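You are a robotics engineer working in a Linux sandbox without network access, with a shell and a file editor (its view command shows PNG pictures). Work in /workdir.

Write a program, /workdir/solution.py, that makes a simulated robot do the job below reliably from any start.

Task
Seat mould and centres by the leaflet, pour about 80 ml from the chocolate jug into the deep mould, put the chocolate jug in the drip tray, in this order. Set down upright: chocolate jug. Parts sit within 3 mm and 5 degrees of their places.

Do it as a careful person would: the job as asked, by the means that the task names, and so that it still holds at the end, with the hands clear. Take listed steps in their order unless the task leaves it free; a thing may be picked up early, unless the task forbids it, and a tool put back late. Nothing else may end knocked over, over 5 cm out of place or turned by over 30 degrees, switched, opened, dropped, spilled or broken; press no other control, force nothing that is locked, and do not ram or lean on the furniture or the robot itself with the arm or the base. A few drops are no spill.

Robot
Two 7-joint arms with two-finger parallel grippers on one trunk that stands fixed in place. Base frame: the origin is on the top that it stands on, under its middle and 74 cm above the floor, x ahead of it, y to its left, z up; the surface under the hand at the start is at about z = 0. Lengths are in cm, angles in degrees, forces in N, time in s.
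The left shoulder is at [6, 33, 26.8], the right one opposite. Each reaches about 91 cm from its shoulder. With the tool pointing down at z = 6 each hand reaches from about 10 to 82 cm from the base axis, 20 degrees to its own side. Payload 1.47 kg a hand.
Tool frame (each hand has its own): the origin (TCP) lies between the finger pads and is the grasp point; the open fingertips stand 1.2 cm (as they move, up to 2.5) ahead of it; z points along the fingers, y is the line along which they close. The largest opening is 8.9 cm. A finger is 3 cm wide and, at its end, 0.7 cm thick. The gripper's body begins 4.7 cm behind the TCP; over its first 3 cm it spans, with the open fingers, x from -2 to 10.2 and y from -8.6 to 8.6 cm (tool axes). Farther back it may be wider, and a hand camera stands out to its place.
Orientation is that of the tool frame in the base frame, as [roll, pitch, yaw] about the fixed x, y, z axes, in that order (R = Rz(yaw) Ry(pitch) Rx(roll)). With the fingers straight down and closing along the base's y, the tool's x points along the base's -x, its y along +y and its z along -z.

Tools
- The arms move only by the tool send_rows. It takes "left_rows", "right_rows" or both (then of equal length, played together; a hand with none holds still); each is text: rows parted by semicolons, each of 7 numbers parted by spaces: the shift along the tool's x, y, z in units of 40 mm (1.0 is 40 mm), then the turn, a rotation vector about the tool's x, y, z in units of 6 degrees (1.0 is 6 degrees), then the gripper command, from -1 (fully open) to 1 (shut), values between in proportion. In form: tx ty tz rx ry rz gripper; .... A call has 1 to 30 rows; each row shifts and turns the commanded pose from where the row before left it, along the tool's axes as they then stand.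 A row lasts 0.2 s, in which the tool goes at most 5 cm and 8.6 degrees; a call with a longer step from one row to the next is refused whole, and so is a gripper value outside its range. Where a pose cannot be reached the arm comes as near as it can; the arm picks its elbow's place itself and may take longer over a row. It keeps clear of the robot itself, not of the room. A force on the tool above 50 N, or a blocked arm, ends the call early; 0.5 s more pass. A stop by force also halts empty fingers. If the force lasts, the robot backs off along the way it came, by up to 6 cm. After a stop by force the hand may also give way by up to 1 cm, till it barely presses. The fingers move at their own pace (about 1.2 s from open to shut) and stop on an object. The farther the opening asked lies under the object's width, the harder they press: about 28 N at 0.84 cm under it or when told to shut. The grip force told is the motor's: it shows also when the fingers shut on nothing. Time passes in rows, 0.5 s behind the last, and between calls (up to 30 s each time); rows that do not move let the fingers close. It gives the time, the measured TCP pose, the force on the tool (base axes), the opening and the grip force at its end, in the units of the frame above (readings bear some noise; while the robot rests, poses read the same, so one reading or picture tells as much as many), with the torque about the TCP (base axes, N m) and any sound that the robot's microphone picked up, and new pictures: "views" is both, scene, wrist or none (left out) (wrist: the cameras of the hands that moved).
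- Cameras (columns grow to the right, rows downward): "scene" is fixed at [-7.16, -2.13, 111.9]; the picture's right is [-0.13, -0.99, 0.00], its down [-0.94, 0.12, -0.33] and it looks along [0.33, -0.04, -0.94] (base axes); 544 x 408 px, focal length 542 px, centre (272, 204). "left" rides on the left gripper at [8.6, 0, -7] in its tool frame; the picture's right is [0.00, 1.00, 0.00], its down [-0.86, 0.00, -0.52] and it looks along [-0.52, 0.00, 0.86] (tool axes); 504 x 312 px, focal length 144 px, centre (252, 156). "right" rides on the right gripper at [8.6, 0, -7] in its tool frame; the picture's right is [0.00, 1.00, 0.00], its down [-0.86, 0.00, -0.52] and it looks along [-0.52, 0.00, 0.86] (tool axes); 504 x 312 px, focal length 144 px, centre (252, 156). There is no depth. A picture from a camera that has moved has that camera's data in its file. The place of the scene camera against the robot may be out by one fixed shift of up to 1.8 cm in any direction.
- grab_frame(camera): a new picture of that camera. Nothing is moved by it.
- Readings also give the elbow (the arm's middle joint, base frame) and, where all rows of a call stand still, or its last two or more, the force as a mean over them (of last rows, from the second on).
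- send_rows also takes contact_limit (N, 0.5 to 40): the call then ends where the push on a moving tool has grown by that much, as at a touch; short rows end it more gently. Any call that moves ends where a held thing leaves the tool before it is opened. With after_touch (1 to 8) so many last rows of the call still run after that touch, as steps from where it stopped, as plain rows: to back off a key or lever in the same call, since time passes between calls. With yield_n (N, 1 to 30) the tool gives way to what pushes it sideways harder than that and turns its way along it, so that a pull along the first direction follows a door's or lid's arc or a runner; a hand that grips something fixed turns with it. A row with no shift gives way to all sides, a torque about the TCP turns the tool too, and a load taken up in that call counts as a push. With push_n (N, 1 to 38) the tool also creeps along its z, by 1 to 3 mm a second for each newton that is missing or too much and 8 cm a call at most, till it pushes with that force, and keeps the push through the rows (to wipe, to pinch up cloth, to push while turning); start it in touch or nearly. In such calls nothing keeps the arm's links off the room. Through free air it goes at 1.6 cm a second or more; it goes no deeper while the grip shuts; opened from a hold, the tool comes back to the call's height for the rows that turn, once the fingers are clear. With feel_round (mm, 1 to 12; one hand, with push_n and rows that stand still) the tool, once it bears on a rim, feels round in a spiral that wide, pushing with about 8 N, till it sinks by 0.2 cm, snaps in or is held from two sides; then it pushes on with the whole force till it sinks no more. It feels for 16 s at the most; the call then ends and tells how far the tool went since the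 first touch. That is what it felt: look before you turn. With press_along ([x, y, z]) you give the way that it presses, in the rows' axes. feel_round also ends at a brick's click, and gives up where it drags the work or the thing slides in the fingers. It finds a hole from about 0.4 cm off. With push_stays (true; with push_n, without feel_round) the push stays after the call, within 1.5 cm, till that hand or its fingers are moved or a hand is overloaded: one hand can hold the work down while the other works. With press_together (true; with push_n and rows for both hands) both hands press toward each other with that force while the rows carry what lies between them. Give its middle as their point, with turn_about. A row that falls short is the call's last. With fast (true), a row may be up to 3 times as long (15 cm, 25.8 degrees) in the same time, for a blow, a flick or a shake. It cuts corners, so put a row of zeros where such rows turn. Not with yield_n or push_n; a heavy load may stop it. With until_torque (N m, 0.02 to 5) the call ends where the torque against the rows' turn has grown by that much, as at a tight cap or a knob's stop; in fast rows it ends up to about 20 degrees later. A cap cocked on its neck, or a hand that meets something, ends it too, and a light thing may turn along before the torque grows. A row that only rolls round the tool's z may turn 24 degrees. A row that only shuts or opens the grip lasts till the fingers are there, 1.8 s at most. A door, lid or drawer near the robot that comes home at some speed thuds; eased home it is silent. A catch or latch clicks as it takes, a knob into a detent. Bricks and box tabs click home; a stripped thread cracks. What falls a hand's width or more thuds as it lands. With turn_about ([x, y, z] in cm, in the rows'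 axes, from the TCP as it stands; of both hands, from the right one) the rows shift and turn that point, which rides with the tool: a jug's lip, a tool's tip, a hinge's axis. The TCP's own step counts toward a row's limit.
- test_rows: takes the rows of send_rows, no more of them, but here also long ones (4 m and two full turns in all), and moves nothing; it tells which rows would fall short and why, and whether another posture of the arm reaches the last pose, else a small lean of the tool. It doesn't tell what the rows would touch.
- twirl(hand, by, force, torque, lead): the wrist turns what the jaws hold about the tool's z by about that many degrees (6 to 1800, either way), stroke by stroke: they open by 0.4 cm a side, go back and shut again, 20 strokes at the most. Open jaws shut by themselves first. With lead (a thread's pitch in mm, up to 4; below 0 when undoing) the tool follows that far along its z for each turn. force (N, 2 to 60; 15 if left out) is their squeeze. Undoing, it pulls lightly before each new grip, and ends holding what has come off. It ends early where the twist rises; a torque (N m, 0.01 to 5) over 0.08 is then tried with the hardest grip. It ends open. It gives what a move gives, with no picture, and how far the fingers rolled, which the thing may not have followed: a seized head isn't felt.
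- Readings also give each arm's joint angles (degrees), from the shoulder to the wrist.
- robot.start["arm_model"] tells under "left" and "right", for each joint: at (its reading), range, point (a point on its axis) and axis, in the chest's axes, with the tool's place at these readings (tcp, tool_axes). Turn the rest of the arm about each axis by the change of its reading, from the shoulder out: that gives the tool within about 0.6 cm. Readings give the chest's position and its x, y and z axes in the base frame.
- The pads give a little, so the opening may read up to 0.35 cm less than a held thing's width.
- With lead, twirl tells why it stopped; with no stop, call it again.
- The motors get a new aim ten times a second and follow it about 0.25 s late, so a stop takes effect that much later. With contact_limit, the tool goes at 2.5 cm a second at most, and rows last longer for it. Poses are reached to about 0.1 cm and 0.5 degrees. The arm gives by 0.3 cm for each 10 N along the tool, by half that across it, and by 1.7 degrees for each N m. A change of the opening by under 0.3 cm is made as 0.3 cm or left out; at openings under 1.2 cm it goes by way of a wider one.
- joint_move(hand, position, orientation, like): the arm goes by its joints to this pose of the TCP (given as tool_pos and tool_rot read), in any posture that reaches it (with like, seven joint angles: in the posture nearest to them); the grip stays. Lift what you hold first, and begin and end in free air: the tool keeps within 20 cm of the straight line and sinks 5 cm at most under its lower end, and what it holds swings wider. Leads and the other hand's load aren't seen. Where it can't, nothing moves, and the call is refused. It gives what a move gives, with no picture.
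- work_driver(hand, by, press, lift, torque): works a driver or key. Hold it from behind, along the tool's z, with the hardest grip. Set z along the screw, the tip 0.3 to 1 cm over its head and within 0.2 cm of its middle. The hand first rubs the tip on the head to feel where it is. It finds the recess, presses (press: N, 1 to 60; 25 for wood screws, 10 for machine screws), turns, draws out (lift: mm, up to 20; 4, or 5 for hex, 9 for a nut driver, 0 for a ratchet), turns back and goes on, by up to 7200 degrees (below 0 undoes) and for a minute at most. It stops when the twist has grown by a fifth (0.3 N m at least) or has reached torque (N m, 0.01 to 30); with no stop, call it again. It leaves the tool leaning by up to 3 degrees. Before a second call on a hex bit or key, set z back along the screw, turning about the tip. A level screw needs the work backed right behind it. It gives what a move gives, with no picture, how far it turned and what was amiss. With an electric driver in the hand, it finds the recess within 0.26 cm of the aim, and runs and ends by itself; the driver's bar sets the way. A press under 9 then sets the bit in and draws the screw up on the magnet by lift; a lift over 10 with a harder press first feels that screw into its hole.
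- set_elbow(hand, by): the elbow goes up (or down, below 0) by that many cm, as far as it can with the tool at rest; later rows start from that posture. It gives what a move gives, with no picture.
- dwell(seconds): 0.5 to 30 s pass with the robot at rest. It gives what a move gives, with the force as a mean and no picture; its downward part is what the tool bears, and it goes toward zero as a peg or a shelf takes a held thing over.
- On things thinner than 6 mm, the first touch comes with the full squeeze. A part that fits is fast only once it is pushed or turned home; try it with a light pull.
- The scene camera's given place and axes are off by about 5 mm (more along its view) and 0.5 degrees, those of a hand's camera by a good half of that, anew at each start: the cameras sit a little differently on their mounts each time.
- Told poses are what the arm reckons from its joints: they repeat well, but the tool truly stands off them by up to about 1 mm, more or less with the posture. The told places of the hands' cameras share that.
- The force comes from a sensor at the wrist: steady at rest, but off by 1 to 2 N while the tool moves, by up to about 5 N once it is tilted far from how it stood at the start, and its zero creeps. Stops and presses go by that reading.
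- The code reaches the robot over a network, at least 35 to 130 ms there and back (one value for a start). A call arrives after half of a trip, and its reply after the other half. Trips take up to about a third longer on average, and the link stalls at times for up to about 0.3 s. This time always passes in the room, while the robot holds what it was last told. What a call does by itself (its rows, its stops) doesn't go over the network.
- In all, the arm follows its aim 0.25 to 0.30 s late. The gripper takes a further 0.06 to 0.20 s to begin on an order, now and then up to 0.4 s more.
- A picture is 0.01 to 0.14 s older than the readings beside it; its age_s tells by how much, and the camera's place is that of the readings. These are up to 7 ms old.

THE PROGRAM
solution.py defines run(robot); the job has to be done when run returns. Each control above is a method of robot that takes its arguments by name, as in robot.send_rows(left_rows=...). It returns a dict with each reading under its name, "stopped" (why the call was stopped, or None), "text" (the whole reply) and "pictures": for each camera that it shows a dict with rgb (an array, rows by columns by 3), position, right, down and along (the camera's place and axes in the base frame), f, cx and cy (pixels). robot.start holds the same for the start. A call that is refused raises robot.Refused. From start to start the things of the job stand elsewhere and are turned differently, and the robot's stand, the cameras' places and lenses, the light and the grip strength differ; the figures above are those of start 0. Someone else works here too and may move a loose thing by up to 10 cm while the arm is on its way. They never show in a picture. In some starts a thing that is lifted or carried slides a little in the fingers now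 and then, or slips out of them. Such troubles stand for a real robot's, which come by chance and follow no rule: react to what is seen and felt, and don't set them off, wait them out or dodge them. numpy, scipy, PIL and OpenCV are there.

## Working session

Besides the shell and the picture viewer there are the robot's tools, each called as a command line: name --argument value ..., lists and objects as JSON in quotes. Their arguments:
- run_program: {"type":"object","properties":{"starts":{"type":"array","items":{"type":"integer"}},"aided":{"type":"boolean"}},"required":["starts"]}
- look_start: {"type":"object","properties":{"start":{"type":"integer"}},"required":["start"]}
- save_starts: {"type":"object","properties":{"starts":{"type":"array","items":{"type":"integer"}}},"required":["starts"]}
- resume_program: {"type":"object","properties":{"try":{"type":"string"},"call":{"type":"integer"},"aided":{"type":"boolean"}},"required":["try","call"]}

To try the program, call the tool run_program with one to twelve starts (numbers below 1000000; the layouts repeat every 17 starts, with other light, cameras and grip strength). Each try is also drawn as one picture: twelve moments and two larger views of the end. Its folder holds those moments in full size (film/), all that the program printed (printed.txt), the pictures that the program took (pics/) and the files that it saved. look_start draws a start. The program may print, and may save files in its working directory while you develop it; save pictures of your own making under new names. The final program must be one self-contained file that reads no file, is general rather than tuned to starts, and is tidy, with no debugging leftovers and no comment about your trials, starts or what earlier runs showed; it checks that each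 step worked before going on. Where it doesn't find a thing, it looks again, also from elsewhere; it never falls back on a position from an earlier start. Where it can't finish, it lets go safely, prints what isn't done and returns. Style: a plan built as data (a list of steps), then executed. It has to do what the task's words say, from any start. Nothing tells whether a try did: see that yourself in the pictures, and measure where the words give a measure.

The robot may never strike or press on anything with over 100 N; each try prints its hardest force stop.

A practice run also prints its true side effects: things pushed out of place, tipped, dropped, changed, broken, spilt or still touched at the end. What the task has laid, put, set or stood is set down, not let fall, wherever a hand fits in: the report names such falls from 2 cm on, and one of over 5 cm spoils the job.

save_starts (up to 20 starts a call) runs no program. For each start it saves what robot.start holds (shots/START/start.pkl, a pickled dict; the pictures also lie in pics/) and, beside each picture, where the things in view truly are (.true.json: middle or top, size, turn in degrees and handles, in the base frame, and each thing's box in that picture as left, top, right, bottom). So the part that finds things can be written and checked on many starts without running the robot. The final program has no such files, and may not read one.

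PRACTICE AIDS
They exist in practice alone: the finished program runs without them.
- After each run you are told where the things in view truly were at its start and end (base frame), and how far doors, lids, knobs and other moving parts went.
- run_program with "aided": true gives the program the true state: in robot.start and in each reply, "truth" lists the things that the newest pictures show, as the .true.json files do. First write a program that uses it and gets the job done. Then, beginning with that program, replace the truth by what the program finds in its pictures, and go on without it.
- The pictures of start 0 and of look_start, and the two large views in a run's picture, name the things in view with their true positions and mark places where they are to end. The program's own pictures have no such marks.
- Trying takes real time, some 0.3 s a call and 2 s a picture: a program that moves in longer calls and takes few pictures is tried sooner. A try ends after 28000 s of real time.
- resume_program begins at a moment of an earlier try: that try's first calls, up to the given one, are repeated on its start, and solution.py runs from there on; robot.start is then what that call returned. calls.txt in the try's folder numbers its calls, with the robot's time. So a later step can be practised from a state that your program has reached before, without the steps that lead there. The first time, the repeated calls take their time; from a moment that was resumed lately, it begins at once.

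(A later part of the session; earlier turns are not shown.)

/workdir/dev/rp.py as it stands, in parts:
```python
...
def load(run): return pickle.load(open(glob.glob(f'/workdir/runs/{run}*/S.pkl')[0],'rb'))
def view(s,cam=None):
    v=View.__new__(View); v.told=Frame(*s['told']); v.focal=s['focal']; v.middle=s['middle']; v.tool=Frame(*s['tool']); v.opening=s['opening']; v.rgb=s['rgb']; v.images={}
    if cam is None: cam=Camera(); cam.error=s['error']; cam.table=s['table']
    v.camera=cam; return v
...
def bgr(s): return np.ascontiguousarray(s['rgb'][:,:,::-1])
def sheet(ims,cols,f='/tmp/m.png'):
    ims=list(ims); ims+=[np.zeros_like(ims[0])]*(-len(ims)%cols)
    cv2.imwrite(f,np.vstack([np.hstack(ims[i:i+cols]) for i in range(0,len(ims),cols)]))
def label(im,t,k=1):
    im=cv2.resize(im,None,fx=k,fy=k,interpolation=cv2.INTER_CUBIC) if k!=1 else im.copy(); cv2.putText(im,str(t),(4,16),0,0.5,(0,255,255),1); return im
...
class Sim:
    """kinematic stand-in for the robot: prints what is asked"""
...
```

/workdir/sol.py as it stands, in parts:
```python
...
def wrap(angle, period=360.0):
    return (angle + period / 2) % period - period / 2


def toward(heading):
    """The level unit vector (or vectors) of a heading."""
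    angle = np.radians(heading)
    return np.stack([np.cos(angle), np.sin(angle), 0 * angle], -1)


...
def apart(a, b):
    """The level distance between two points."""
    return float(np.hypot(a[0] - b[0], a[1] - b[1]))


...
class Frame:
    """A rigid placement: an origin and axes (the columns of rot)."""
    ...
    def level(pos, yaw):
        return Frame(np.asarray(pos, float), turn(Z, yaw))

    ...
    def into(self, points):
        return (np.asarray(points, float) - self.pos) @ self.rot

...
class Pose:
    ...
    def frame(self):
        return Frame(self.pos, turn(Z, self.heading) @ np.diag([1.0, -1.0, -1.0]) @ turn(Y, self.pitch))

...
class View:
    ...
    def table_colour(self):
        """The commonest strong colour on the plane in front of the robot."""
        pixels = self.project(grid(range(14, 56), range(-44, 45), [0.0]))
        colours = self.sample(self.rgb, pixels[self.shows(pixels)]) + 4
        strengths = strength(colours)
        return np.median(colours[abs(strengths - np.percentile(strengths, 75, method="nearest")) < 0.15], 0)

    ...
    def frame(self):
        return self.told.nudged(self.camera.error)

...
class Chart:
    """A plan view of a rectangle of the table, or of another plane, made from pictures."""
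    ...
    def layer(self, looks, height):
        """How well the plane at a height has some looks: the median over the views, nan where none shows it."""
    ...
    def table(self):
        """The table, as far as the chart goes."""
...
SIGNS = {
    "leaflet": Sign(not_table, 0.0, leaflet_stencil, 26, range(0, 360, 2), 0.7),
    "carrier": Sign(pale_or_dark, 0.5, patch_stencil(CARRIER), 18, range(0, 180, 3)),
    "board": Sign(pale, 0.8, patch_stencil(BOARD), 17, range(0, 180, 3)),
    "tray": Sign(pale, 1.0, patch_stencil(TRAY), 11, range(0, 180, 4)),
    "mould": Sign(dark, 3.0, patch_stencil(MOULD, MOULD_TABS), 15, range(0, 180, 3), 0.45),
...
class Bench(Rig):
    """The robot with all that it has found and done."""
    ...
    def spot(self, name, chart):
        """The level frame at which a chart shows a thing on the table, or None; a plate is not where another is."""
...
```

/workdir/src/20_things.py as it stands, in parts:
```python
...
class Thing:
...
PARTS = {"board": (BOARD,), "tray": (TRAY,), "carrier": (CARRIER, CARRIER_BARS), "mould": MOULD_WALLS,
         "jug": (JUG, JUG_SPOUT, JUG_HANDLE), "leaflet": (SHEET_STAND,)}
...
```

```bash
cd /workdir && ./py - <<'E'
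from rp import *
S=load('045_start348')
sheet([label(bgr(s),i) for i,s in enumerate(S)],3)
E
cat src/32_finding.py
```

```text
# ---------------------------------------------------------------- finding things

WHITE_HUE = np.array([-0.46, -0.70])


def ramp(value, zero, one):
    return np.clip((value - zero) / (one - zero), 0, 1)


def paleness(colours):
    """0 for the table's hue and 1 for white, whatever the shade."""
    logs = np.log(np.maximum(colours, 0.02))
    return (logs[..., :2] - logs[..., 1:]) @ WHITE_HUE / (WHITE_HUE @ WHITE_HUE)


def tint(colours):
    """0 for the table, for white and for any blend of the two; above that toward green, below toward pink."""
    return 1 - colours @ (0.735, 0.0, 0.265) / colours[..., 1]


def not_table(colours):
    return ramp(paleness(colours), 0.25, 0.55)


def pale(colours):
    return ramp(paleness(colours), 0.4, 0.7) * ramp(colours[..., 1], 0.45, 0.75)


def dark(colours):
    return np.maximum(ramp(paleness(colours), 0.12, 0.3) * ramp(colours[..., 1], 0.8, 0.55),
                      ramp(colours[..., 1], 0.4, 0.25))


def pale_or_dark(colours):
    return np.maximum(pale(colours), dark(colours))


def pink(colours):
    colours = smoothed(colours)
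    return ramp(tint(colours), -0.07, -0.14) * ramp(paleness(colours), 0.3, 0.5) * ramp(colours[..., 0], 0.25, 0.4)


def green(colours):
    colours = smoothed(colours)
    return ramp(tint(colours), 0.14, 0.22) * ramp(colours[..., 1], 0.25, 0.4)


def tan(colours):
    colours = smoothed(colours)
    return (np.interp(tint(colours), [0.015, 0.05, 0.14, 0.2], [0, 1, 1, 0]) * ramp(colours[..., 1], 0.35, 0.55)
            * np.interp(paleness(colours), [0.1, 0.25, 0.65, 0.85], [0, 1, 1, 0]))


def smoothed(image):
    return cv2.GaussianBlur(image, (0, 0), 0.7)


LOOKS = {"marzipan": green, "marshmallow": pink, "biscuit": tan}


class Chart:
    """A plan view of a rectangle of the table, or of another plane, made from pictures."""

    def __init__(self, views, low=(-12, -72), high=(108, 72), step=0.5, plane=ORIGIN):
        self.views, self.step, self.plane = views, step, plane
        self.points = np.stack(np.meshgrid(*(np.arange(a, b, step) for a, b in zip(low, high)), [0.0],
                                           indexing="ij"), -1)[:, :, 0]

    @staticmethod
    def around(views, point, reach, step):
        return Chart(views, point[:2] - reach, point[:2] + reach, step)

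    def layer(self, looks, height):
        """How well the plane at a height has some looks: the median over the views, nan where none shows it."""
        layers = []
        for view in self.views:
            pixels = view.project(self.plane.out(self.points + height * Z)).astype(np.float32)
            image = np.where(view.unhidden, view.filtered(looks), np.nan).astype(np.float32)
            layers.append(cv2.remap(image, pixels, None, cv2.INTER_LINEAR, borderValue=np.nan))
        ordered = np.sort(layers, 0)
        count = np.isfinite(ordered).sum(0)[None]
        return sum(np.take_along_axis(ordered, i, 0)[0] for i in (np.maximum(count - 1, 0) // 2, count // 2)) / 2

    def table(self):
        """The table, as far as the chart goes."""
        plain = cv2.erode((self.layer(not_table, 0.0) < 0.3).astype(np.uint8), np.ones((5, 5), np.uint8))
        patches = cv2.findContours(plain, cv2.RETR_EXTERNAL, cv2.CHAIN_APPROX_SIMPLE)[0]
        largest = max(map(cv2.contourArea, patches))
        columns, rows = np.concatenate([p for p in patches if cv2.contourArea(p) > largest / 4])[:, 0].T
        middle, size, yaw = cv2.minAreaRect(self.points[rows, columns, :2].astype(np.float32))
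        return Thing("table", Frame.level([*middle, 0], yaw), (Prism(*np.add(size, 4 * self.step), -1.0, 0.0),))

    def walls(self, table):
        """A wall behind each edge of the table beyond which no floor shows."""
        layer, top = self.layer(pale, 0.0), table.parts[0]
        for side, half in enumerate([top.long / 2, top.wide / 2] * 2):
            wall = Thing("wall", table.frame @ Frame.level((half + 1.2) * toward(90 * side), 90 * side), (WALL,))
            out, along, _ = np.moveaxis(wall.frame.into(self.points), -1, 0)
            strip = layer[(out > 1) & (out < 10) & (abs(along) < 35) & np.isfinite(layer)]
            if len(strip) > 200 and strip.mean() > 0.85 and toward(wall.frame.yaw)[0] > -0.5:
                yield wall

    def match(self, layer, stencil, reach, yaws, allowed=True):
        """The level frame at which a stencil (weights over points in its own axes) fits a layer best, and how well."""
        span = np.arange(-round(reach / self.step), round(reach / self.step) + 1) * self.step
        points = grid(span, span, [0.0]).reshape(len(span), len(span), 3)
        filled = np.nan_to_num(layer, nan=0.4).astype(np.float32)
        best = -np.inf, None
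        for yaw in yaws:
            scores = cv2.filter2D(filled, -1, stencil(points @ turn(Z, yaw)), borderType=cv2.BORDER_REPLICATE)
            scores = np.where(allowed, scores, -np.inf)
            spot = np.unravel_index(scores.argmax(), scores.shape)
            if scores[spot] > best[0]:
                best = scores[spot], Frame.level(self.points[spot], yaw)
        return best[1], best[0]

    def centres(self, allowed=True, height=2.0):
        """The kind and the place of every blob that could be a centre, the clearest of each kind first."""
        free = np.broadcast_to(allowed, self.points.shape[:2])
        for kind, looks in LOOKS.items():
            layer = np.nan_to_num(self.layer(looks, height)).astype(np.float32)
            peaks = cv2.GaussianBlur(layer, (0, 0), 0.7 / self.step)
            while (peaks * free).max() > 0.35:
                place = self.points.reshape(-1, 3)[(peaks * free).argmax()]
                reach = length(self.points - place)
                if layer[(reach > 2.0) & (reach < 3.0)].mean() < 0.35:
                    yield kind, np.average(self.points, (0, 1), layer * (reach < 1.7)) + height * Z
                free = free & (reach > 2.1 + 0.8 * (layer > 0.3))


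def share(mask):
    return mask / max(mask.sum(), 1)


def flat_distance(parts, points):
    return np.min([replace(part, low=-99.0, high=99.0).distance(points) for part in parts], 0)


def patch_stencil(*parts, rim=1.5):
    """Counts a shape, above all its edge, for and the ring round it against."""
    def stencil(points):
        gap = flat_distance(parts, points)
        inside = (share(gap < -0.2) + share((gap < -0.2) & (gap > -rim))) / 2
        return inside - share((gap > 0.3) & (gap < rim + 0.3))
    return stencil


def leaflet_stencil(points):
    """The foot of the sheet: something behind a line as long as it, bare table before it and at both ends."""
    u, v = abs(points[..., 0]) - SHEET.long / 2, points[..., 1]
    behind = (v > 0.2) & (v < 3.0)
    ends = share(behind & (u > 1.0) & (u < 4.0))
    return share(behind & (u < 0)) - 0.6 * share((u < 0) & (v < -0.2) & (v > -2.0)) - 0.4 * ends


@dataclass(frozen=True)
class Sign:
    """How a thing shows from above."""

    looks: object
    height: float
    stencil: object
    reach: float
    yaws: range
    least: float = 0.55


SIGNS = {
    "leaflet": Sign(not_table, 0.0, leaflet_stencil, 26, range(0, 360, 2), 0.7),
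    "carrier": Sign(pale_or_dark, 0.5, patch_stencil(CARRIER), 18, range(0, 180, 3)),
    "board": Sign(pale, 0.8, patch_stencil(BOARD), 17, range(0, 180, 3)),
    "tray": Sign(pale, 1.0, patch_stencil(TRAY), 11, range(0, 180, 4)),
    "mould": Sign(dark, 3.0, patch_stencil(MOULD, MOULD_TABS), 15, range(0, 180, 3), 0.45),
    "jug": Sign(dark, 7.8, patch_stencil(JUG, JUG_HANDLE, rim=1.0), 8, range(0, 360, 8), 0.3),
}


def brightness(colours):
    return np.log(colours[..., 0] + colours[..., 1] + 0.1)


def redness(colours):
    return np.log((colours[..., 0] + 0.02) / (colours[..., 1] + 0.02))


def yellowness(colours):
    return np.log((colours[..., 1] + 0.02) / (colours[..., 2] + 0.02))


PRINTED_HUES = {"marshmallow": -13, "biscuit": 59, "marzipan": 110}  # bearings of (redness, yellowness) from the paper's


def read_leaflet(views, sheet):
    """The cavities with the kind of centre for each, in the order of the leaflet's steps."""
    chart = Chart(views, (-SHEET.long / 2 - 3, 0), (SHEET.long / 2 + 3, SHEET.wide), 0.12, sheet)
    marks = [replace(cylinder(0.4, 0, 0), x=cavity.x * DRAWING_SCALE, y=cavity.y * DRAWING_SCALE)
             for cavity in CAVITIES.values()]

    def dots(points):
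        gap = flat_distance(marks, points)
        return share(gap < 0) - share((gap > 0.4) & (gap < 0.7))

    drawing, contrast = chart.match(chart.layer(brightness, 0.0), dots, 6.5, range(-6, 7, 2))
    if contrast < 0.3:
        raise Setback("the leaflet's drawing does not show")
    colours = np.stack([chart.layer(cue, 0.0) for cue in (redness, yellowness)], -1)
    colours = np.nan_to_num(colours - np.nanmedian(colours, (0, 1))).astype(np.float32)

    def kind_at(place, size, leeway):
        near = length(drawing.into(chart.points) - (*place, 0)) < leeway
        colour = max(cv2.GaussianBlur(colours, (0, 0), size / 3 / chart.step)[near], key=length, default=np.zeros(2))
        for kind, hue in PRINTED_HUES.items():
            if length(colour) > 0.15 and abs(wrap(bearing(colour) - hue)) < 24:
                return kind
        raise Setback("the leaflet cannot be read from here")

    pattern = {cavity: kind_at((mark.x, mark.y), 0.7, 0.15) for cavity, mark in zip(CAVITIES, marks)}
    order = [kind_at(place, 1.6, 1.2) for place in STEP_ICONS]
    if set(order) != set(pattern.values()):
        raise Setback("the leaflet's steps do not match its drawing")
    return sorted(pattern.items(), key=lambda item: order.index(item[1]))
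```

View /tmp/m.png

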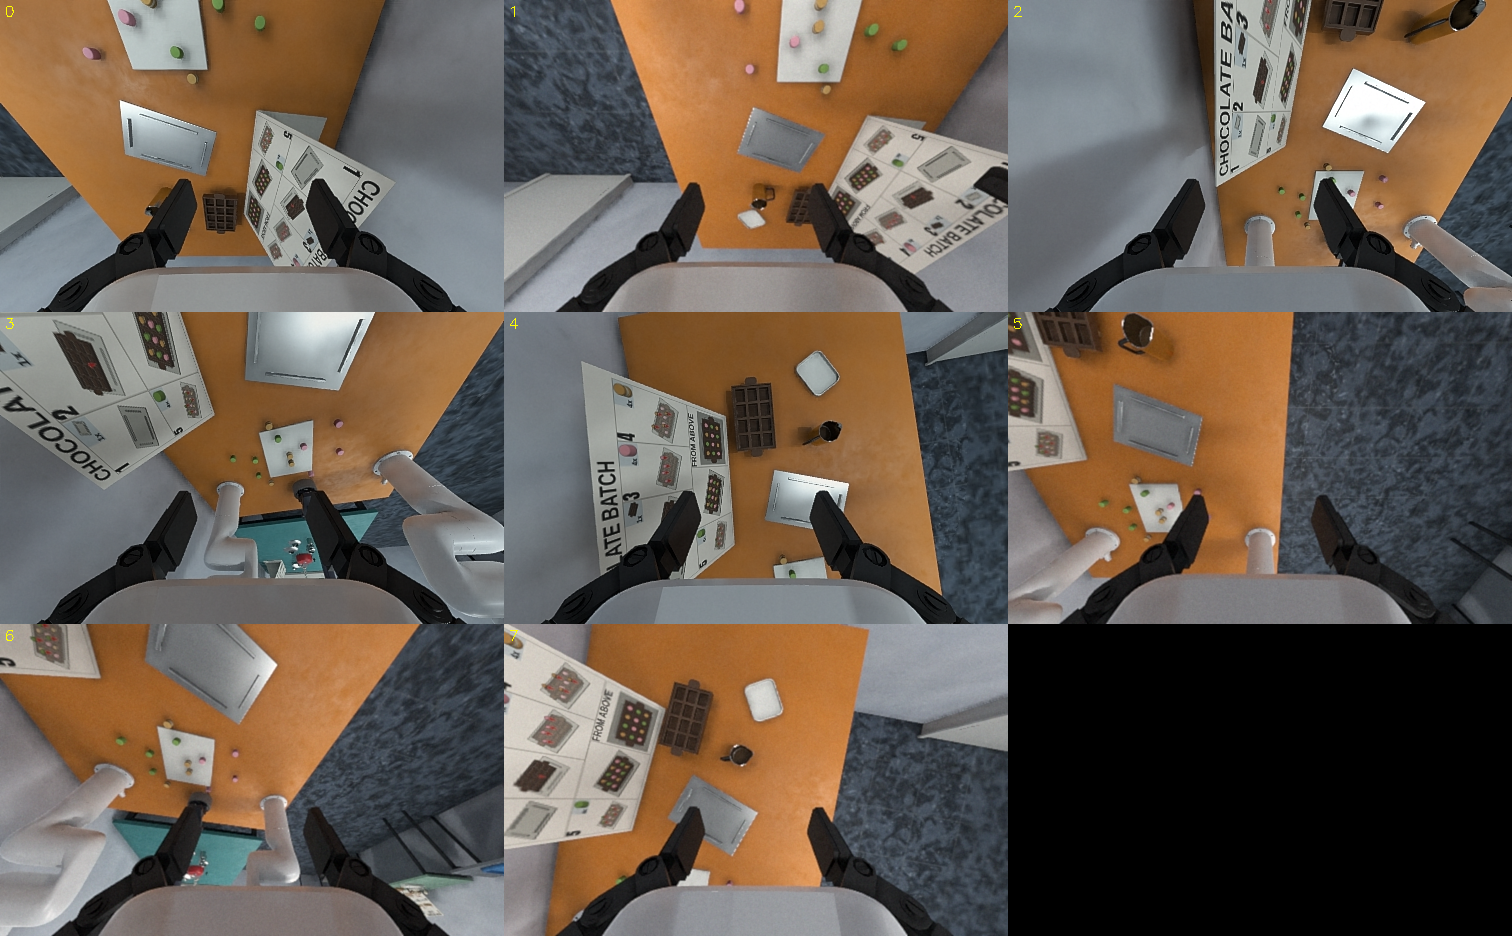

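```bash
cd /workdir && cat > dev/surv.py <<'E'
"""replays the survey of a run from its first views"""
from rp import *
def resurvey(run, quiet=False):
    S=load(run); r=Sim(run); b=r.b=Bench(r)
    S=[s for s in S if 'survey' in s['tag']][:8]
    views=[view(s,b.arms[s['hand']=='right'].camera) for s in S]
    for camera in (arm.camera for arm in b.arms):
        camera.table = max((v.table_colour() for v in views if v.camera is camera), key=strength)
    chart=Chart(views); b.table=chart.table(); walls=list(chart.walls(b.table))
    return b,views,chart,walls
if __name__=='__main__':
    b,views,chart,walls=resurvey(sys.argv[1])
    print('table',b.table.frame.pos,b.table.frame.yaw,b.table.parts[0].long,b.table.parts[0].wide)
    for w in walls: print('wall',w.frame.pos,w.frame.yaw)
    for name in SIGNS:
        f=b.spot(name,chart); print(name,f and (f.pos,f.yaw))
        if f: b.things.append(Thing(name,f,PARTS[name]))
    sheet([cv2.resize((np.nan_to_num(chart.layer(l,0.),nan=.5)*255).astype(np.uint8)[::-1,::-1],None,fx=2,fy=2) for l in (not_table,pale)],2)
E
./py dev/surv.py 045_start348; cat src/20_things.py
```

```text
table [47.75  4.25  0.  ] 90.0 88.5 121.5
wall [47.75 49.7   0.  ] 90.0
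wall [ 47.75 -41.2    0.  ] -90.00000000000001
leaflet (array([62., 22.,  0.]), -5.999999999999997)
carrier (array([51., -1.,  0.]), 69.0)
board (array([21.5,  5. ,  0. ]), 0.0)
tray (array([ 91., -11.,   0.]), 28.0)
mould (array([80. , 11.5,  0. ]), 174.0)
jug (array([71.5, -8. ,  0. ]), -72.00000000000001)
# ---------------------------------------------------------------- the things and the hand


@dataclass(frozen=True)
class Prism:
    """A rounded rectangle about (x, y), drawn out from low to high; a cylinder if the corners take up the sides."""

    long: float
    wide: float
    low: float
    high: float
    corner: float = 0.0
    x: float = 0.0
    y: float = 0.0

    @property
    def core(self):
        return np.array([self.long, self.wide]) / 2 - self.corner

    def distance(self, points):
        """Signed distance from the surface, negative inside."""
        over = abs(points[..., :2] - (self.x, self.y)) - self.core
        side = length(np.maximum(over, 0)) + np.minimum(over.max(-1), 0) - self.corner
        cap = np.maximum(self.low - points[..., 2], points[..., 2] - self.high)
        return np.hypot(np.maximum(side, 0), np.maximum(cap, 0)) + np.minimum(np.maximum(side, cap), 0)

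    def outline(self, step):
        """Points round the rectangle at z = 0, anticlockwise, and their outward normals."""
        corners = np.array([[1, -1], [1, 1], [-1, 1], [-1, -1], [1, -1]]) * self.core
        points, headings = [], []
        for side, (a, b) in enumerate(zip(corners, corners[1:])):
            straight, bent = round(length(b - a) / step), round(self.corner * np.pi / 2 / step)
            points += [a + (b - a) * (i + 0.5) / straight for i in range(straight)] + [b] * bent
            headings += [90.0 * side] * straight + [90 * (side + (i + 0.5) / bent) for i in range(bent)]
        normals = toward(np.array(headings))
        return np.pad(np.array(points) + (self.x, self.y), ((0, 0), (0, 1))) + self.corner * normals, normals

    def skin(self, step):
        """Points on the lower and upper edge."""
        points = self.outline(step)[0]
        return np.concatenate([points + self.low * Z, points + self.high * Z])


def cylinder(radius, low, high):
    return Prism(2 * radius, 2 * radius, low, high, radius)


@dataclass(eq=False)
class Thing:
    name: str
    frame: Frame
    parts: tuple

    @cached_property
    def radius(self):
        return max(length(np.array([abs(p.x) + p.long / 2, abs(p.y) + p.wide / 2, max(-p.low, p.high)]))
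                   for p in self.parts)

    def distance(self, points):
        local = self.frame.into(points)
        return np.min([part.distance(local) for part in self.parts], 0)


TABLE = "table"
CENTRE = cylinder(1.05, -1.0, 1.0)
BOARD = Prism(22.0, 17.0, 0.0, 0.8, 0.3)
TRAY = Prism(12.0, 10.0, 0.0, 1.35, 2.0)
TRAY_FLOOR = 0.4
CARRIER = Prism(25.0, 17.0, 0.0, 0.55)
CARRIER_BARS = Prism(21.4, 14.0, 0.0, 1.4)
MOULD = Prism(19.8, 12.0, 0.0, 1.9)
MOULD_SQUASH = 0.86  # its width in a firm grip, as a share
MOULD_TABS = Prism(23.8, 3.5, 1.6, 1.9, 1.0)
MOULD_REST = Prism(19.4, 12.0, 0.0, 2.0)
CAVITY = Prism(3.8, 2.8, 0.35, 1.5)
CAVITIES = {(row, column): replace(CAVITY, x=4.6 * (column - 1.5), y=3.6 * (1 - row))
            for row in range(3) for column in range(4)}
JUG = cylinder(2.85, 0.0, 8.5)
JUG_BORE, JUG_FLOOR, SPOUT_LENGTH = 2.78, 0.1, 0.84
JUG_SPOUT = Prism(2.0, 2.0, 7.0, 8.5, 1.0, x=2.7)
JUG_HANDLE = Prism(3.6, 0.8, 2.4, 7.8, x=-4.6)
SHEET = Prism(42.0, 29.7, -0.1, 0.0, y=14.85)
SHEET_LEAN = Frame(np.zeros(3), turn(X, 61))
DRAWING_SCALE = 0.555  # of the leaflet's view from above
STEP_ICONS = ((-3.9, 19.4), (6.1, 19.6), (-24.1, 6.3))  # from the middle of that view
SHEET_STAND = Prism(42.0, 29.7, -14.0, 0.0, y=14.85)
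WALL = Prism(60.0, 400.0, 0.0, 200.0, x=30.0)
TRUNK = (cylinder(5.2, 0, 8), Prism(17.4, 6.2, 7.8, 10.6, 0.5, x=-1.5), Prism(20.0, 5.0, 10, 110, 2.0, x=-8.0))
ARM_BASE = (cylinder(6.6, 0, 2), cylinder(5.2, 0, 32))

MOULD_WALLS = (replace(MOULD, high=CAVITY.high),
               *(replace(MOULD, wide=0.4, y=side * 5.8) for side in (1, -1)),
               *(replace(MOULD_TABS, long=2.4, x=side * 10.7) for side in (1, -1)),
               *(replace(MOULD, long=0.4, x=side * 9.7) for side in (1, -1)))
PARTS = {"board": (BOARD,), "tray": (TRAY,), "carrier": (CARRIER, CARRIER_BARS), "mould": MOULD_WALLS,
         "jug": (JUG, JUG_SPOUT, JUG_HANDLE), "leaflet": (SHEET_STAND,)}

LINK_RADIUS = 5.0
FULL_OPENING = 8.89
FINGER_WIDTH = 3.0
CAMERA_PLACE = np.array([8.6, 0.0, -7.0])
SIGHT_LINE = turn(Y, -10) @ Z


def fingertip(opening):
    """How far the fingertips stand ahead of the TCP."""
    return float(np.interp(opening, [0.0, 2.0, 3.2, 4.4, 5.7, FULL_OPENING], [2.53, 2.54, 2.49, 2.38, 2.18, 1.25]))


def grid(xs, ys, zs, *rest):
    return np.array([(*point, *rest) for point in itertools.product(xs, ys, zs)], float)


def hand_spheres(opening):
    """Spheres (x, y, z, radius) in tool axes that cover the hand; those of the bulky parts include a margin."""
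    tip, inner = fingertip(opening), opening / 2
    across = np.linspace(-FINGER_WIDTH / 2, FINGER_WIDTH / 2, 5)
    finger = np.concatenate([grid(across, [inner, inner + 0.7], [tip, tip - 0.9], 0.0),
                             grid(across[::2], [inner + 0.1, inner + 1.2], [tip - 2.0, tip - 3.4], 0.1),
                             grid([-0.8, 0.8], [inner + 1.5], [tip - 5.0], 1.3),
                             grid([-0.6, 0.6], [inner / 2 + 4.0], [-4.6], 1.6)])
    return np.concatenate([finger, finger * [1, -1, 1, 1],
                           grid([0], np.linspace(-6.6, 6.6, 7), [-7.0], 2.7),
                           [(8.6, 0, -7.2, 2.9), (7.0, 0, -10.0, 2.0), (5.5, 0, -13.0, 2.0)],
                           grid([0], [-2.5, 2.5], [-10.5], 4.0),
                           grid([-5.5], [-1.4, 0, 1.4], [-8.2, -10.0, -11.8], 0.4),
                           grid([0], [0], [-15.0, -19.0, -24.0], LINK_RADIUS)])
```

View /tmp/m.png

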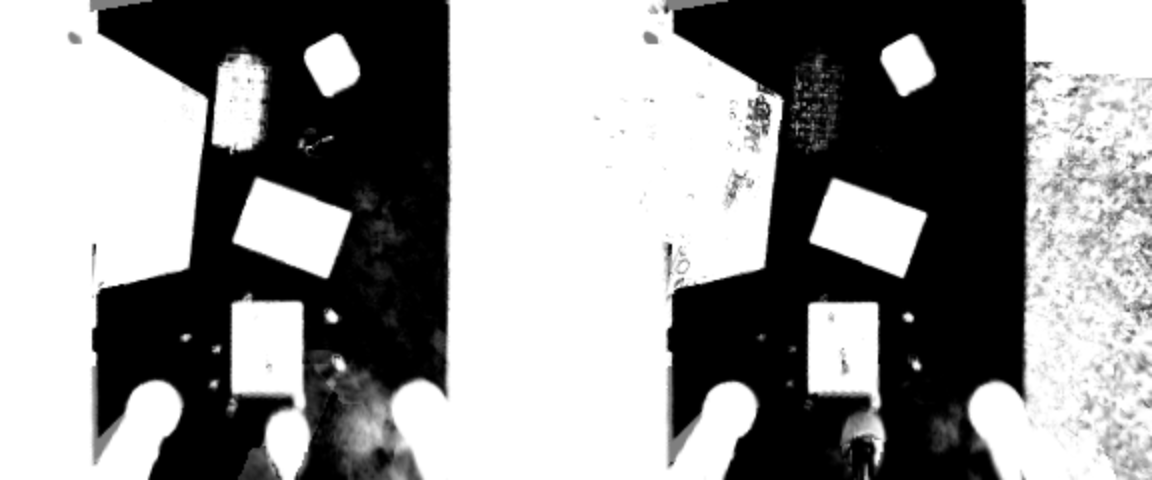

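```bash
cd /workdir && cat src/30_views.py; cat > dev/wallstat.py <<'E'
from surv import *
import glob
def g(c): return c[...,1]
def b_(c): return c[...,2]
for d in sorted(glob.glob('/workdir/runs/0[234]*_start*/S.pkl')):
    run=d.split('/')[3]
    try:
        S=load(run)
        if sum('survey' in s['tag'] for s in S)<8: continue
        b,views,chart,walls=resurvey(run)
    except Exception as e: continue
    top=b.table.parts[0]; L=[chart.layer(f,0.) for f in (pale,g,b_,paleness)]
    out_=[]
    for side, half in enumerate([top.long / 2, top.wide / 2] * 2):
        fr=b.table.frame @ Frame.level((half + 1.2) * toward(90 * side), 90 * side)
        out, along, _ = np.moveaxis(fr.into(chart.points), -1, 0)
        m=(out > 1) & (out < 10) & (abs(along) < 35) & np.isfinite(L[0])
        if m.sum()>200 and toward(fr.yaw)[0]>-0.5: out_.append(f"{wrap(fr.yaw):4.0f}@{fr.pos[0]:.0f},{fr.pos[1]:.0f} pale{L[0][m].mean():.2f} g{np.median(L[1][m]):.2f} sd{np.std(np.log(L[1][m])):.2f} hue{np.median(L[3][m]):.2f}")
    print(run,int(run.split('start')[1])%17,' | '.join(out_),flush=True)
E
./py dev/wallstat.py
```

```text
# ---------------------------------------------------------------- pictures


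class Camera:
    """What has been learnt of a hand camera: its mounting error and how it shows the table's colour."""

    def __init__(self):
        self.error = np.zeros(6)
        self.table = None


HAND_BODY = grid([-2.0, 2.1], [-7.0, 7.0], [-4.6, -8.0])


def hand_hulls(opening):
    """Convex pieces, in tool axes, that hide the scene from the hand's own camera."""
    tip, inner = fingertip(opening), opening / 2
    blade = grid([-1.5, 1.5], [inner, inner + 0.7], [tip, tip - 4.0])
    back = grid([-1.5, 1.5], [inner + 0.3, inner + 1.35], [tip - 1.9, tip - 5.5])
    link = np.concatenate([grid([-1.5, 1.8], [inner + 0.7, inner + 2.3], [tip - 4.0]),
                           grid([-1.5, 1.8], [min(inner + 0.7, 1.5 + inner / 2), 7.0 + inner / 2], [-6.0])])
    return [piece * (1, side, 1) for piece in (blade, back, link) for side in (1, -1)] + [HAND_BODY]


def strength(colours):
    return np.log(colours.max(-1) / colours.min(-1))


class View:
    """A picture from a hand camera, with its colours told relative to the table's."""

    def __init__(self, picture, camera, tool, opening):
        axes = np.array([picture["right"], picture["down"], picture["along"]]).T
        self.told = Frame(np.array(picture["position"]), Rotation.from_matrix(axes).as_matrix())
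        self.focal, self.middle = picture["f"], np.array([picture["cx"], picture["cy"]]) - 0.5
        self.camera, self.tool, self.opening = camera, tool, opening
        self.rgb, self.images = picture["rgb"], {}

    def table_colour(self):
        """The commonest strong colour on the plane in front of the robot."""
        pixels = self.project(grid(range(14, 56), range(-44, 45), [0.0]))
        colours = self.sample(self.rgb, pixels[self.shows(pixels)]) + 4
        strengths = strength(colours)
        return np.median(colours[abs(strengths - np.percentile(strengths, 75, method="nearest")) < 0.15], 0)

    @property
    def frame(self):
        return self.told.nudged(self.camera.error)

    @property
    def colours(self):
        return ((self.rgb + 4.0) / self.camera.table).astype(np.float32)

    def filtered(self, cue):
        if cue not in self.images:
            self.images[cue] = cue(self.colours)
        return self.images[cue]

    def project(self, points, error=None):
        local = (self.frame if error is None else self.told.nudged(error)).into(points)
        return local[..., :2] / np.maximum(local[..., 2:], 0.05) * self.focal + self.middle

    def cover(self, hulls, margin=2):
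        """A mask of the pixels that some convex pieces take up."""
        mask = np.zeros(self.rgb.shape[:2], np.uint8)
        for hull in hulls:
            cv2.fillConvexPoly(mask, cv2.convexHull(self.project(hull).round().astype(np.int32)), 1)
        return cv2.dilate(mask, np.ones((2 * margin + 1,) * 2, np.uint8)) > 0

    @cached_property
    def unhidden(self):
        return ~self.cover([self.tool.out(hull) for hull in hand_hulls(self.opening)])

    def past_fingers(self):
        """The view for a thing between the fingers, which they cannot hide."""
        view = copy(self)
        view.unhidden = ~self.cover([self.tool.out(HAND_BODY)])
        return view

    def without(self, thing):
        """The view with a large convex thing blanked out."""
        view, points = copy(self), thing.frame.out(thing.parts[0].skin(1.0))
        points = points[self.frame.into(points)[:, 2] > 1]
        view.unhidden = self.unhidden & ~self.cover([points] if len(points) else [])
        return view

    @staticmethod
    def sample(image, pixels):
        spots = [pixels[..., 1], pixels[..., 0]]
        if image.ndim == 2:
            return map_coordinates(image, spots, float, 1)
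        return np.stack([map_coordinates(image[..., k], spots, float, 1) for k in range(image.shape[2])], -1)

    def shows(self, pixels):
        return self.sample(self.unhidden.view(np.uint8), pixels) > 0.99
026_start204 0   90@40,66 pale0.43 g0.51 sd0.40 hue1.26 |   -0@85,-4 pale0.95 g1.03 sd0.24 hue0.99
026_start205 1   90@39,67 pale0.43 g0.53 sd0.37 hue1.23 |   -0@85,-4 pale0.95 g1.09 sd0.23 hue1.00
026_start206 2  -90@38,-68 pale1.00 g1.09 sd0.09 hue1.10 |   -0@84,3 pale0.92 g1.01 sd0.23 hue1.01
027_start206 2  -90@38,-68 pale1.00 g1.09 sd0.07 hue1.10 |   -0@84,3 pale0.92 g1.00 sd0.23 hue1.01
027_start207 3  -90@34,-70 pale1.00 g1.05 sd0.11 hue1.11 |   -0@80,0 pale1.00 g1.16 sd0.16 hue1.04
027_start209 5   90@48,50 pale0.99 g1.46 sd0.21 hue0.97 |  -90@48,-42 pale0.84 g0.73 sd0.09 hue1.23
027_start212 8   90@48,50 pale1.00 g1.27 sd0.19 hue0.97 |  -90@48,-42 pale0.87 g0.74 sd0.09 hue1.21
029_start207 3  -90@34,-70 pale1.00 g1.05 sd0.10 hue1.12 |   -0@80,0 pale1.00 g1.16 sd0.16 hue1.04
029_start208 4  -90@39,-65 pale1.00 g1.17 sd0.10 hue1.08 |   -0@84,4 pale0.94 g1.26 sd0.30 hue1.01
029_start209 5   90@48,50 pale0.99 g1.44 sd0.21 hue0.97 |  -90@48,-42 pale0.84 g0.73 sd0.09 hue1.23
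029_start210 6   90@30,61 pale0.45 g0.53 sd0.48 hue1.24 |   -0@75,-7 pale0.99 g1.16 sd0.21 hue0.99
029_start211 7  -90@39,-70 pale1.00 g1.07 sd0.08 hue1.14 |   -0@85,-0 pale0.98 g1.12 sd0.20 hue1.05
029_start212 8   90@48,50 pale1.00 g1.28 sd0.19 hue0.97 |  -90@48,-42 pale0.87 g0.74 sd0.09 hue1.21
029_start213 9  -90@39,-65 pale1.00 g1.18 sd0.10 hue1.09 |   -0@84,4 pale0.97 g1.42 sd0.31 hue0.98
029_start214 10    0@79,4 pale0.96 g1.10 sd0.22 hue1.03 |  -90@34,-66 pale1.00 g1.20 sd0.08 hue1.12
036_start204 0   90@40,66 pale0.43 g0.52 sd0.38 hue1.26 |   -0@85,-4 pale0.94 g1.03 sd0.25 hue0.99
036_start205 1   90@39,67 pale0.44 g0.53 sd0.37 hue1.23 |   -0@85,-4 pale0.95 g1.09 sd0.23 hue1.00
036_start206 2  -90@38,-68 pale1.00 g1.09 sd0.09 hue1.10 |   -0@84,3 pale0.92 g1.01 sd0.23 hue1.01
036_start215 11  -90@35,-66 pale1.00 g1.15 sd0.16 hue1.05 |   -0@80,4 pale0.98 g1.15 sd0.23 hue0.98
036_start216 12    0@85,4 pale0.99 g1.35 sd0.22 hue0.99 |  -90@39,-65 pale1.00 g1.25 sd0.10 hue1.08
036_start217 13  -90@39,-66 pale1.00 g1.08 sd0.12 hue1.12 |   -0@85,4 pale0.94 g1.19 sd0.29 hue1.00
036_start218 14  -90@34,-70 pale1.00 g1.11 sd0.14 hue1.12 |   -0@79,0 pale0.91 g1.13 sd0.29 hue1.02
036_start219 15   90@40,66 pale0.41 g0.51 sd0.43 hue1.21 |   -0@85,-5 pale0.94 g1.14 sd0.28 hue0.99
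036_start220 16   -1@79,-0 pale0.91 g1.14 sd0.28 hue0.97
038_start307 1   90@39,66 pale0.44 g0.54 sd0.37 hue1.24 |   -0@85,-4 pale0.94 g1.03 sd0.23 hue1.00
038_start309 3   90@34,70 pale0.46 g0.56 sd0.42 hue1.24 |   -0@80,-1 pale0.99 g1.16 sd0.18 hue1.02
038_start310 4  -90@39,-66 pale1.00 g1.09 sd0.07 hue1.05 |   -0@85,4 pale0.90 g1.06 sd0.29 hue0.99
038_start311 5   90@48,50 pale0.99 g1.39 sd0.19 hue0.95 |  -90@48,-41 pale0.79 g0.70 sd0.09 hue1.21
038_start312 6   90@30,60 pale0.43 g0.53 sd0.42 hue1.23 |   -0@75,-7 pale0.99 g1.29 sd0.21 hue1.00
038_start314 8   90@48,50 pale0.99 g1.26 sd0.17 hue0.98 |  -90@48,-42 pale0.92 g0.77 sd0.09 hue1.21
038_start317 11  -90@34,-66 pale1.00 g1.06 sd0.09 hue1.08 |   -0@80,4 pale0.97 g1.12 sd0.23 hue1.00
038_start318 12  -90@39,-65 pale1.00 g1.22 sd0.08 hue1.11 |   -0@84,4 pale0.99 g1.29 sd0.23 hue1.00
038_start319 13  -90@39,-65 pale1.00 g1.05 sd0.09 hue1.08 |   -0@85,4 pale0.93 g1.11 sd0.31 hue1.00
039_start307 1   90@39,66 pale0.44 g0.53 sd0.37 hue1.24 |   -0@85,-4 pale0.94 g1.03 sd0.23 hue1.00
039_start310 4  -90@39,-66 pale1.00 g1.10 sd0.08 hue1.05 |   -0@85,4 pale0.90 g1.05 sd0.29 hue0.99
039_start314 8   90@48,50 pale0.99 g1.25 sd0.17 hue0.98 |  -90@48,-42 pale0.91 g0.77 sd0.10 hue1.21
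039_start317 11  -90@34,-66 pale1.00 g1.03 sd0.10 hue1.08 |   -0@80,4 pale0.97 g1.14 sd0.23 hue1.00
039_start318 12    0@85,4 pale0.99 g1.24 sd0.22 hue1.00 |  -90@39,-65 pale1.00 g1.22 sd0.08 hue1.11
039_start320 14   -0@80,-0 pale0.87 g1.03 sd0.30 hue1.03
039_start321 15   90@39,65 pale0.43 g0.52 sd0.41 hue1.24 |   -0@84,-5 pale0.93 g1.14 sd0.28 hue1.00
039_start322 16   -0@80,-0 pale0.93 g1.17 sd0.27 hue1.02
040_start306 0   90@39,67 pale0.52 g0.58 sd0.45 hue1.27 |   -0@85,-4 pale0.97 g1.13 sd0.22 hue1.00
040_start311 5   90@48,50 pale0.98 g1.40 sd0.20 hue0.95 |  -90@48,-41 pale0.80 g0.70 sd0.09 hue1.21
040_start314 8   90@48,50 pale0.99 g1.26 sd0.17 hue0.98 |  -90@48,-42 pale0.90 g0.76 sd0.09 hue1.21
041_start341 1   90@40,66 pale0.44 g0.53 sd0.40 hue1.23 |   -0@85,-4 pale0.94 g1.07 sd0.24 hue0.97
041_start342 2  -90@39,-65 pale1.00 g1.15 sd0.12 hue1.12 |   -0@84,4 pale0.87 g0.93 sd0.24 hue1.02
041_start347 7   -0@85,-0 pale0.98 g1.08 sd0.19 hue1.02
041_start349 9    0@84,4 pale0.97 g1.41 sd0.26 hue0.96 |  -90@38,-66 pale1.00 g1.16 sd0.08 hue1.08
041_start350 10  -90@34,-66 pale1.00 g1.17 sd0.09 hue1.12 |   -0@80,4 pale0.97 g1.16 sd0.21 hue1.04
041_start354 14   -0@79,-0 pale0.89 g1.11 sd0.29 hue1.00
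041_start355 15   90@39,66 pale0.42 g0.54 sd0.45 hue1.21 |   -0@85,-4 pale0.89 g1.04 sd0.28 hue0.99
041_start356 16  -90@33,-70 pale1.00 g1.00 sd0.12 hue1.08 |   -0@79,0 pale0.91 g1.05 sd0.27 hue1.01
045_start343 3   -0@79,-0 pale0.99 g1.11 sd0.19 hue1.02
045_start344 4  -91@38,-66 pale1.00 g1.12 sd0.10 hue1.09 |   -1@84,4 pale0.94 g1.09 sd0.28 hue1.01
045_start345 5   90@48,50 pale1.00 g1.48 sd0.16 hue0.96 |  -90@48,-42 pale0.86 g0.73 sd0.08 hue1.21
045_start346 6   90@30,61 pale0.48 g0.56 sd0.44 hue1.25 |   -0@75,-7 pale0.99 g1.27 sd0.20 hue1.03
045_start348 8   90@48,50 pale1.00 g1.31 sd0.17 hue0.98 |  -90@48,-41 pale0.92 g0.77 sd0.09 hue1.20
045_start350 10  -90@34,-66 pale1.00 g1.18 sd0.09 hue1.12 |   -0@80,4 pale0.97 g1.16 sd0.22 hue1.04
045_start356 16  -90@33,-70 pale1.00 g1.00 sd0.12 hue1.08 |   -0@79,0 pale0.91 g1.04 sd0.27 hue1.01
```

```bash
cd /workdir && cat > dev/wallstat.py <<'E'
from surv import *
import glob
def r_(c): return c[...,0]
W=[];F=[]
for d in sorted(glob.glob('/workdir/runs/0[34]*_start*/S.pkl')):
    run=d.split('/')[3]
    try:
        S=load(run)
        if sum('survey' in s['tag'] for s in S)<8: continue
        b,views,chart,walls=resurvey(run)
    except Exception as e: continue
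    top=b.table.parts[0]; L=[chart.layer(f,0.) for f in (r_,paleness)]
    for side, half in enumerate([top.long / 2, top.wide / 2] * 2):
        fr=b.table.frame @ Frame.level((half + 1.2) * toward(90 * side), 90 * side)
        out, along, _ = np.moveaxis(fr.into(chart.points), -1, 0)
        m=(out > 1) & (out < 10) & (abs(along) < 35) & np.isfinite(L[0])
        if m.sum()>200 and toward(fr.yaw)[0]>-0.5: (W if np.median(L[1][m])<1.17 else F).append((round(float(np.median(L[0][m])),2),round(float(np.median(L[1][m])),2), any(apart(w.frame.pos,fr.pos)<1 for w in walls)))
print(sorted(W)[:12]); print(sorted(F)[::-1][:12]); print('walls missed',sum(not w[2] for w in W),'false',sum(f[2] for f in F))
E
./py dev/wallstat.py; cat src/64_jug.py
```

```text
[(0.61, 1.02, True), (0.62, 1.08, True), (0.63, 1.08, True), (0.64, 1.08, True), (0.65, 1.08, True), (0.65, 1.08, True), (0.66, 1.12, True), (0.67, 0.99, True), (0.67, 1.01, True), (0.67, 1.03, True), (0.68, 0.99, True), (0.68, 1.0, True)]
[(0.43, 1.21, True), (0.43, 1.21, True), (0.43, 1.21, True), (0.43, 1.2, True), (0.42, 1.21, True), (0.4, 1.21, False), (0.39, 1.21, False), (0.32, 1.27, False), (0.32, 1.24, False), (0.31, 1.25, False), (0.31, 1.21, False), (0.3, 1.24, False)]
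walls missed 0 false 5
# ---------------------------------------------------------------- the jug

GRIP_HEIGHT, JUG_HOVER = 6.5, 7.0
LIP = np.array([2.82 + SPOUT_LENGTH, 0.0, JUG.high])
MOST_TILT = 89.9
JUG_AREA = np.pi * JUG_BORE ** 2
CLINGING = 12.5  # what stays in a tilted jug beyond the level of its lip
TRAY_LEEWAY = Prism(5.0, 3.0, -1.0, 1.0, 0.8)  # where on the tray's floor the jug's axis may stand
ANY_SLANT = tuple(itertools.product((0, 180, 30, -30, 150, 210), (0, 20, 35)))  # turn and pitch of grips
POURING_SLANTS = ((0, 25), (0, 35), (0, 45), (0, 55))
ROUNDABOUT = 20.0  # the cost of a way on which the jug would have to swing high


def kept_at(tilt):
    """How much chocolate stays in the jug at a tilt."""
    across = np.linspace(-JUG_BORE, JUG_BORE, 200)
    depths = np.maximum(JUG.high - JUG_FLOOR - (JUG_BORE - across) * np.tan(np.radians(tilt)), 0)
    return CLINGING + np.trapezoid(2 * depths * np.sqrt(JUG_BORE ** 2 - across ** 2), across)


def tilt_keeping(amount):
    return brentq(lambda tilt: kept_at(tilt) - amount, 1, MOST_TILT) if amount > kept_at(MOST_TILT) else MOST_TILT


def jug_grip(jug, turned, pitch):
    return Pose(jug.out(GRIP_HEIGHT * Z), jug.yaw + turned, pitch)


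def pouring_poses(bench, hold, heading, tilts=(0, 10, 25, 40, 65, MOST_TILT)):
    """Poses that tilt the jug from beside the carrier, its lip coming over the middle as low as the centres allow."""
    carrier, spheres, poses = bench["carrier"].frame, hand_spheres(2 * JUG.corner), []
    aside = brentq(lambda by: flat_distance([CARRIER], -by * toward(heading - carrier.yaw)) - 4.5, 0, 30) - LIP[0]
    for tilt in tilts:
        rot = turn(Z, heading) @ turn(Y, tilt)
        jug = Frame(carrier.pos - aside * ramp(tilt, 40, 10) * toward(heading) - rot @ LIP, rot)
        pose = holding_at(jug, hold)
        lowest = min(underside(bench["jug"], jug), (pose.frame.out(spheres[:, :3])[:, 2] - spheres[:, 3]).min())
        poses.append(pose.raised(CARRYING_HEIGHT - lowest))
    return poses


def cheapest_first(bench, arm, hold, ways):
    """Sorts the (cost, poses) that can be done, counting how far the wrist has to turn to get there."""
    twist = arm.twist(holding_at(bench["jug"].frame, hold))
    ways = ((cost + abs(arm.twist(poses[0]) - twist) / 200, poses) for cost, poses in ways if cost < np.inf)
    return sorted(ways, key=lambda way: way[0])


def tray_ways(bench, arm, hold):
    """The (cost, poses) of standing the jug in the tray."""
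    tray, ways = bench["tray"].frame, []
    outward = arm.azimuth(tray.pos)
    for twist, short in itertools.product(range(-150, 151, 30), (0, 1.0, 1.8, 2.5, 3.2)):
        heading = outward + twist
        axis = tray.pos + 0.9 * toward(heading) - short * toward(outward)
        if TRAY_LEEWAY.distance(tray.into(axis)) < 0:
            pose = holding_at(Frame.level(at_height(axis, TRAY_FLOOR), heading), hold)
            ways.append((arm.toil(pose, FULL_OPENING, (bench["jug"],), 0.5) + short / 2,
                         [pose.raised(JUG_CARRYING_HEIGHT - TRAY_FLOOR), pose]))
    return cheapest_first(bench, arm, hold, ways)


def pouring_ways(bench, arm, hold):
    """The (cost, poses) of tilting the jug, which had best begin above the bare table and go on to the tray."""
    jug, ways = bench["jug"], []
    later = min([4.0] + [cost for cost, _ in tray_ways(bench, arm, hold)])
    for twist in range(-120, 121, 20):
        poses = pouring_poses(bench, hold, arm.azimuth(bench["carrier"].frame.pos) + twist)
        below = at_height(poses[0].frame.out(hold.pos), 0.5)
        if (arm.room(frames_of(poses), 2 * JUG.corner, (jug,)) > 0.8 and bench.inland(below) > 4
                and arm.posture_for(poses[0], poses[1:]) is not None):
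            crowding = ramp(bench.gaps(below, (TABLE, jug)), 4.5, 2.5)
            ways.append((arm.effort(poses[0], poses[-1]) + crowding + later, poses))
    return cheapest_first(bench, arm, hold, ways)


def plain_way(arm, grip, ways):
    """The cheapest of some (cost, poses) to which rows lead straight on from a grip, with the poses on the way."""
    for cost, poses in ways[:10]:
        lifted = replace(grip, pos=at_height(grip.pos, poses[0].pos[2]))
        onward = [lifted, *paced(arm.sweep(lifted, poses[0]), STEADY), *poses[1:]]
        posture = arm.posture_for(grip.raised(JUG_HOVER), [grip, *onward])
        if posture is not None and arm.model.strain(posture) < MOST_EFFORT:
            return cost, onward
    return ROUNDABOUT + min((cost for cost, _ in ways), default=np.inf), []


def grip_jug(bench, arm, grip, turned, onward=()):
    """Grips the jug round its body, looking before and after, and lifts it."""
    jug = bench["jug"]
    arm.grip(FULL_OPENING)
    arm.go(grip.raised(JUG_HOVER), [grip, *onward])
    for _ in range(2):
        bench.check_place("jug", arm.look(), SHIFTS, 1.0)
        if arm.feel(jug_grip(jug.frame, turned, grip.pitch), 3.0, 0.5):
            raise Setback("a finger met something by the jug")
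    arm.grip(0.0)
    arm.take(jug)
    check_grip(arm)
    arm.measure_jug()
    lift(arm)


def jug_grips(bench, slants):
    """Every (cost, arm, grip, turned) by which the jug can be gripped at one of some (turned, pitch)."""
    for arm, (turned, pitch) in itertools.product(bench.arms, slants):
        grip = jug_grip(bench["jug"].frame, turned, pitch)
        toil = arm.toil(grip, FULL_OPENING, (), 0.3) + arm.effort(grip.raised(JUG_HOVER)) / 4
        if toil < np.inf:
            yield toil, arm, grip, turned


def turn_jug(bench):
    """Stands the jug on a free place with its handle toward the arm, if it can."""
    jug = bench["jug"]
    ways = list(jug_grips(bench, ANY_SLANT))
    for arm, grip, turned in filter(None, (bench.choose(ways) for _ in ways)):
        hold = grip.frame.inverse() @ jug.frame
        goals = resting_poses(bench, arm, jug, hold, grip.pitch, 7.5, turned + np.array([0, 30, -30]))
        if goals:
            grip_jug(bench, arm, grip, turned)
            set_down(arm, handiest(bench, arm, goals))
            return


def take_jug(bench, slants, ways):
    """Picks the jug up so that it has a plain way on, of ways(bench, arm, hold); turns it first if there is none."""
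    for dearest in (ROUNDABOUT, np.inf, np.inf):
        bench.locate("jug", 16)
        options = []
        for toil, arm, grip, turned in jug_grips(bench, slants):
            cost, onward = plain_way(arm, grip, ways(bench, arm, grip.frame.inverse() @ bench["jug"].frame))
            options.append((toil + cost + abs(grip.pitch - 45) / 30, arm, grip, turned, onward))
        option = bench.choose(option for option in options if option[0] < dearest)
        if option:
            grip_jug(bench, *option)
            return option[0]
        turn_jug(bench)
    raise Setback("there is no fit grip on the jug")


def carry_jug(bench, arm, ways):
    """Brings the jug to the first pose of one of some (cost, poses), for choice by a low way; returns those poses."""
    low_ways = (way for ceiling in (12, 16) for way in ways[:12] if arm.row_way(way[1][0], way[1][1:], ceiling))
    for _, poses in itertools.islice(itertools.chain(low_ways, ways), 8):
        with suppress(Blocked):
            arm.go(poses[0], poses[1:])
            return poses
    raise Setback("there is no way on for the jug")


def contents(view, jug):
    """How much chocolate a view shows in a jug that is upright at about a frame; nan if it shows none."""
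    found = slid_jug(view, jug)
    level = chocolate_level(view, found.frame) if found.support > LEAST_SUPPORT["jug"] else None
    return np.nan if level is None else JUG_AREA * (level - JUG_FLOOR)


def gauge(bench):
    """How much chocolate is in the standing jug, from two looks into it that agree."""
    bench.locate("jug", 16)
    jug, amounts = bench["jug"].frame, []
    for distance, pitch in ((11, 10), (10.5, 2), (12, 18), (14, 10)):
        amount = contents(bench.observe(jug.out(JUG.high * Z), distance, pitch=pitch), jug)
        for other in amounts:
            if abs(amount - other) < 8:
                return (amount + other) / 2
        amounts.append(amount)
    raise Setback("the level in the jug cannot be made out")


def tip_jug(bench, arm, onset, tilt):
    """Tilts the jug, slowly from where it is about to run, lets it run dry and drip off, and rights it."""
    bench.check_place("carrier", arm.look())
    rising, running = (pouring_poses(bench, arm.hold, arm.held.frame.yaw, np.linspace(a, b, 12))
                       for a, b in ((0, onset), (onset, tilt)))
    arm.line(rising[0], GENTLE)
    try:
        arm.escort(as_path(rising))
        arm.follow(as_path(running), SLOW)
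        bench.dwell(12.0)
        arm.follow(as_path(running[::-1]), GENTLE)
        bench.dwell(2.0)
        arm.escort(as_path(rising[::-1]))
    except Setback:
        arm.rise(max(CARRYING_HEIGHT + 1 - underside(arm.held, arm.held.frame), 0), GENTLE)
        arm.line(rising[0].raised(max(CARRYING_HEIGHT - underside(arm.held, rising[0].frame @ arm.hold), 0)), GENTLE)
        raise


def pour(bench, amount, leeway):
    """Tilts the jug just so far that the rest stays in, unless all but some leeway of the amount has run out."""
    fill = gauge(bench)
    if bench.first_fill is None and fill < amount:
        raise Setback("the jug seems to hold too little")
    bench.first_fill = bench.first_fill or fill
    rest, untouched = max(bench.first_fill - amount, CLINGING), fill > bench.first_fill - 8
    if fill < rest + leeway:
        print(f"About {bench.first_fill - fill:.0f} of {bench.first_fill:.0f} ml are poured.")
        return
    if untouched and bench.mould_in_doubt:
        refind_mould(bench)
    bench.locate("carrier", 26)
    bench.locate("tray", 20)
    arm = take_jug(bench, POURING_SLANTS, pouring_ways)
    carry_jug(bench, arm, pouring_ways(bench, arm, arm.hold))
    if untouched:
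        check_mould(bench, arm.look())
    tip_jug(bench, arm, tilt_keeping(bench.first_fill) - 8, tilt_keeping(rest))
    bench.dwell(3.0)
    if not contents(arm.look().past_fingers(), arm.held.frame) < rest + 28:
        raise Setback("too little seems to have run out of the jug")


def jug_is_in_tray(bench):
    jug, tray = bench["jug"], bench["tray"]
    return (bench.measure(tray, [bench.locate("jug", 16)])
            and TRAY_LEEWAY.distance(tray.frame.into(at_height(jug.frame.pos, 0))) < 0.5)


def stand_jug_in_tray(bench):
    arm = next((arm for arm in bench.arms if arm.held), None)
    if arm and plain_way(arm, arm.pose, tray_ways(bench, arm, arm.hold))[0] > ROUNDABOUT:
        put_back(bench, arm)
    if not (arm and arm.held):
        if jug_is_in_tray(bench):
            return
        bench.locate("tray", 20)
        arm = take_jug(bench, ANY_SLANT + POURING_SLANTS, tray_ways)
    set_down(arm, carry_jug(bench, arm, tray_ways(bench, arm, arm.hold))[-1])
    if not jug_is_in_tray(bench):
        raise Setback("the jug does not stand in the tray")
```

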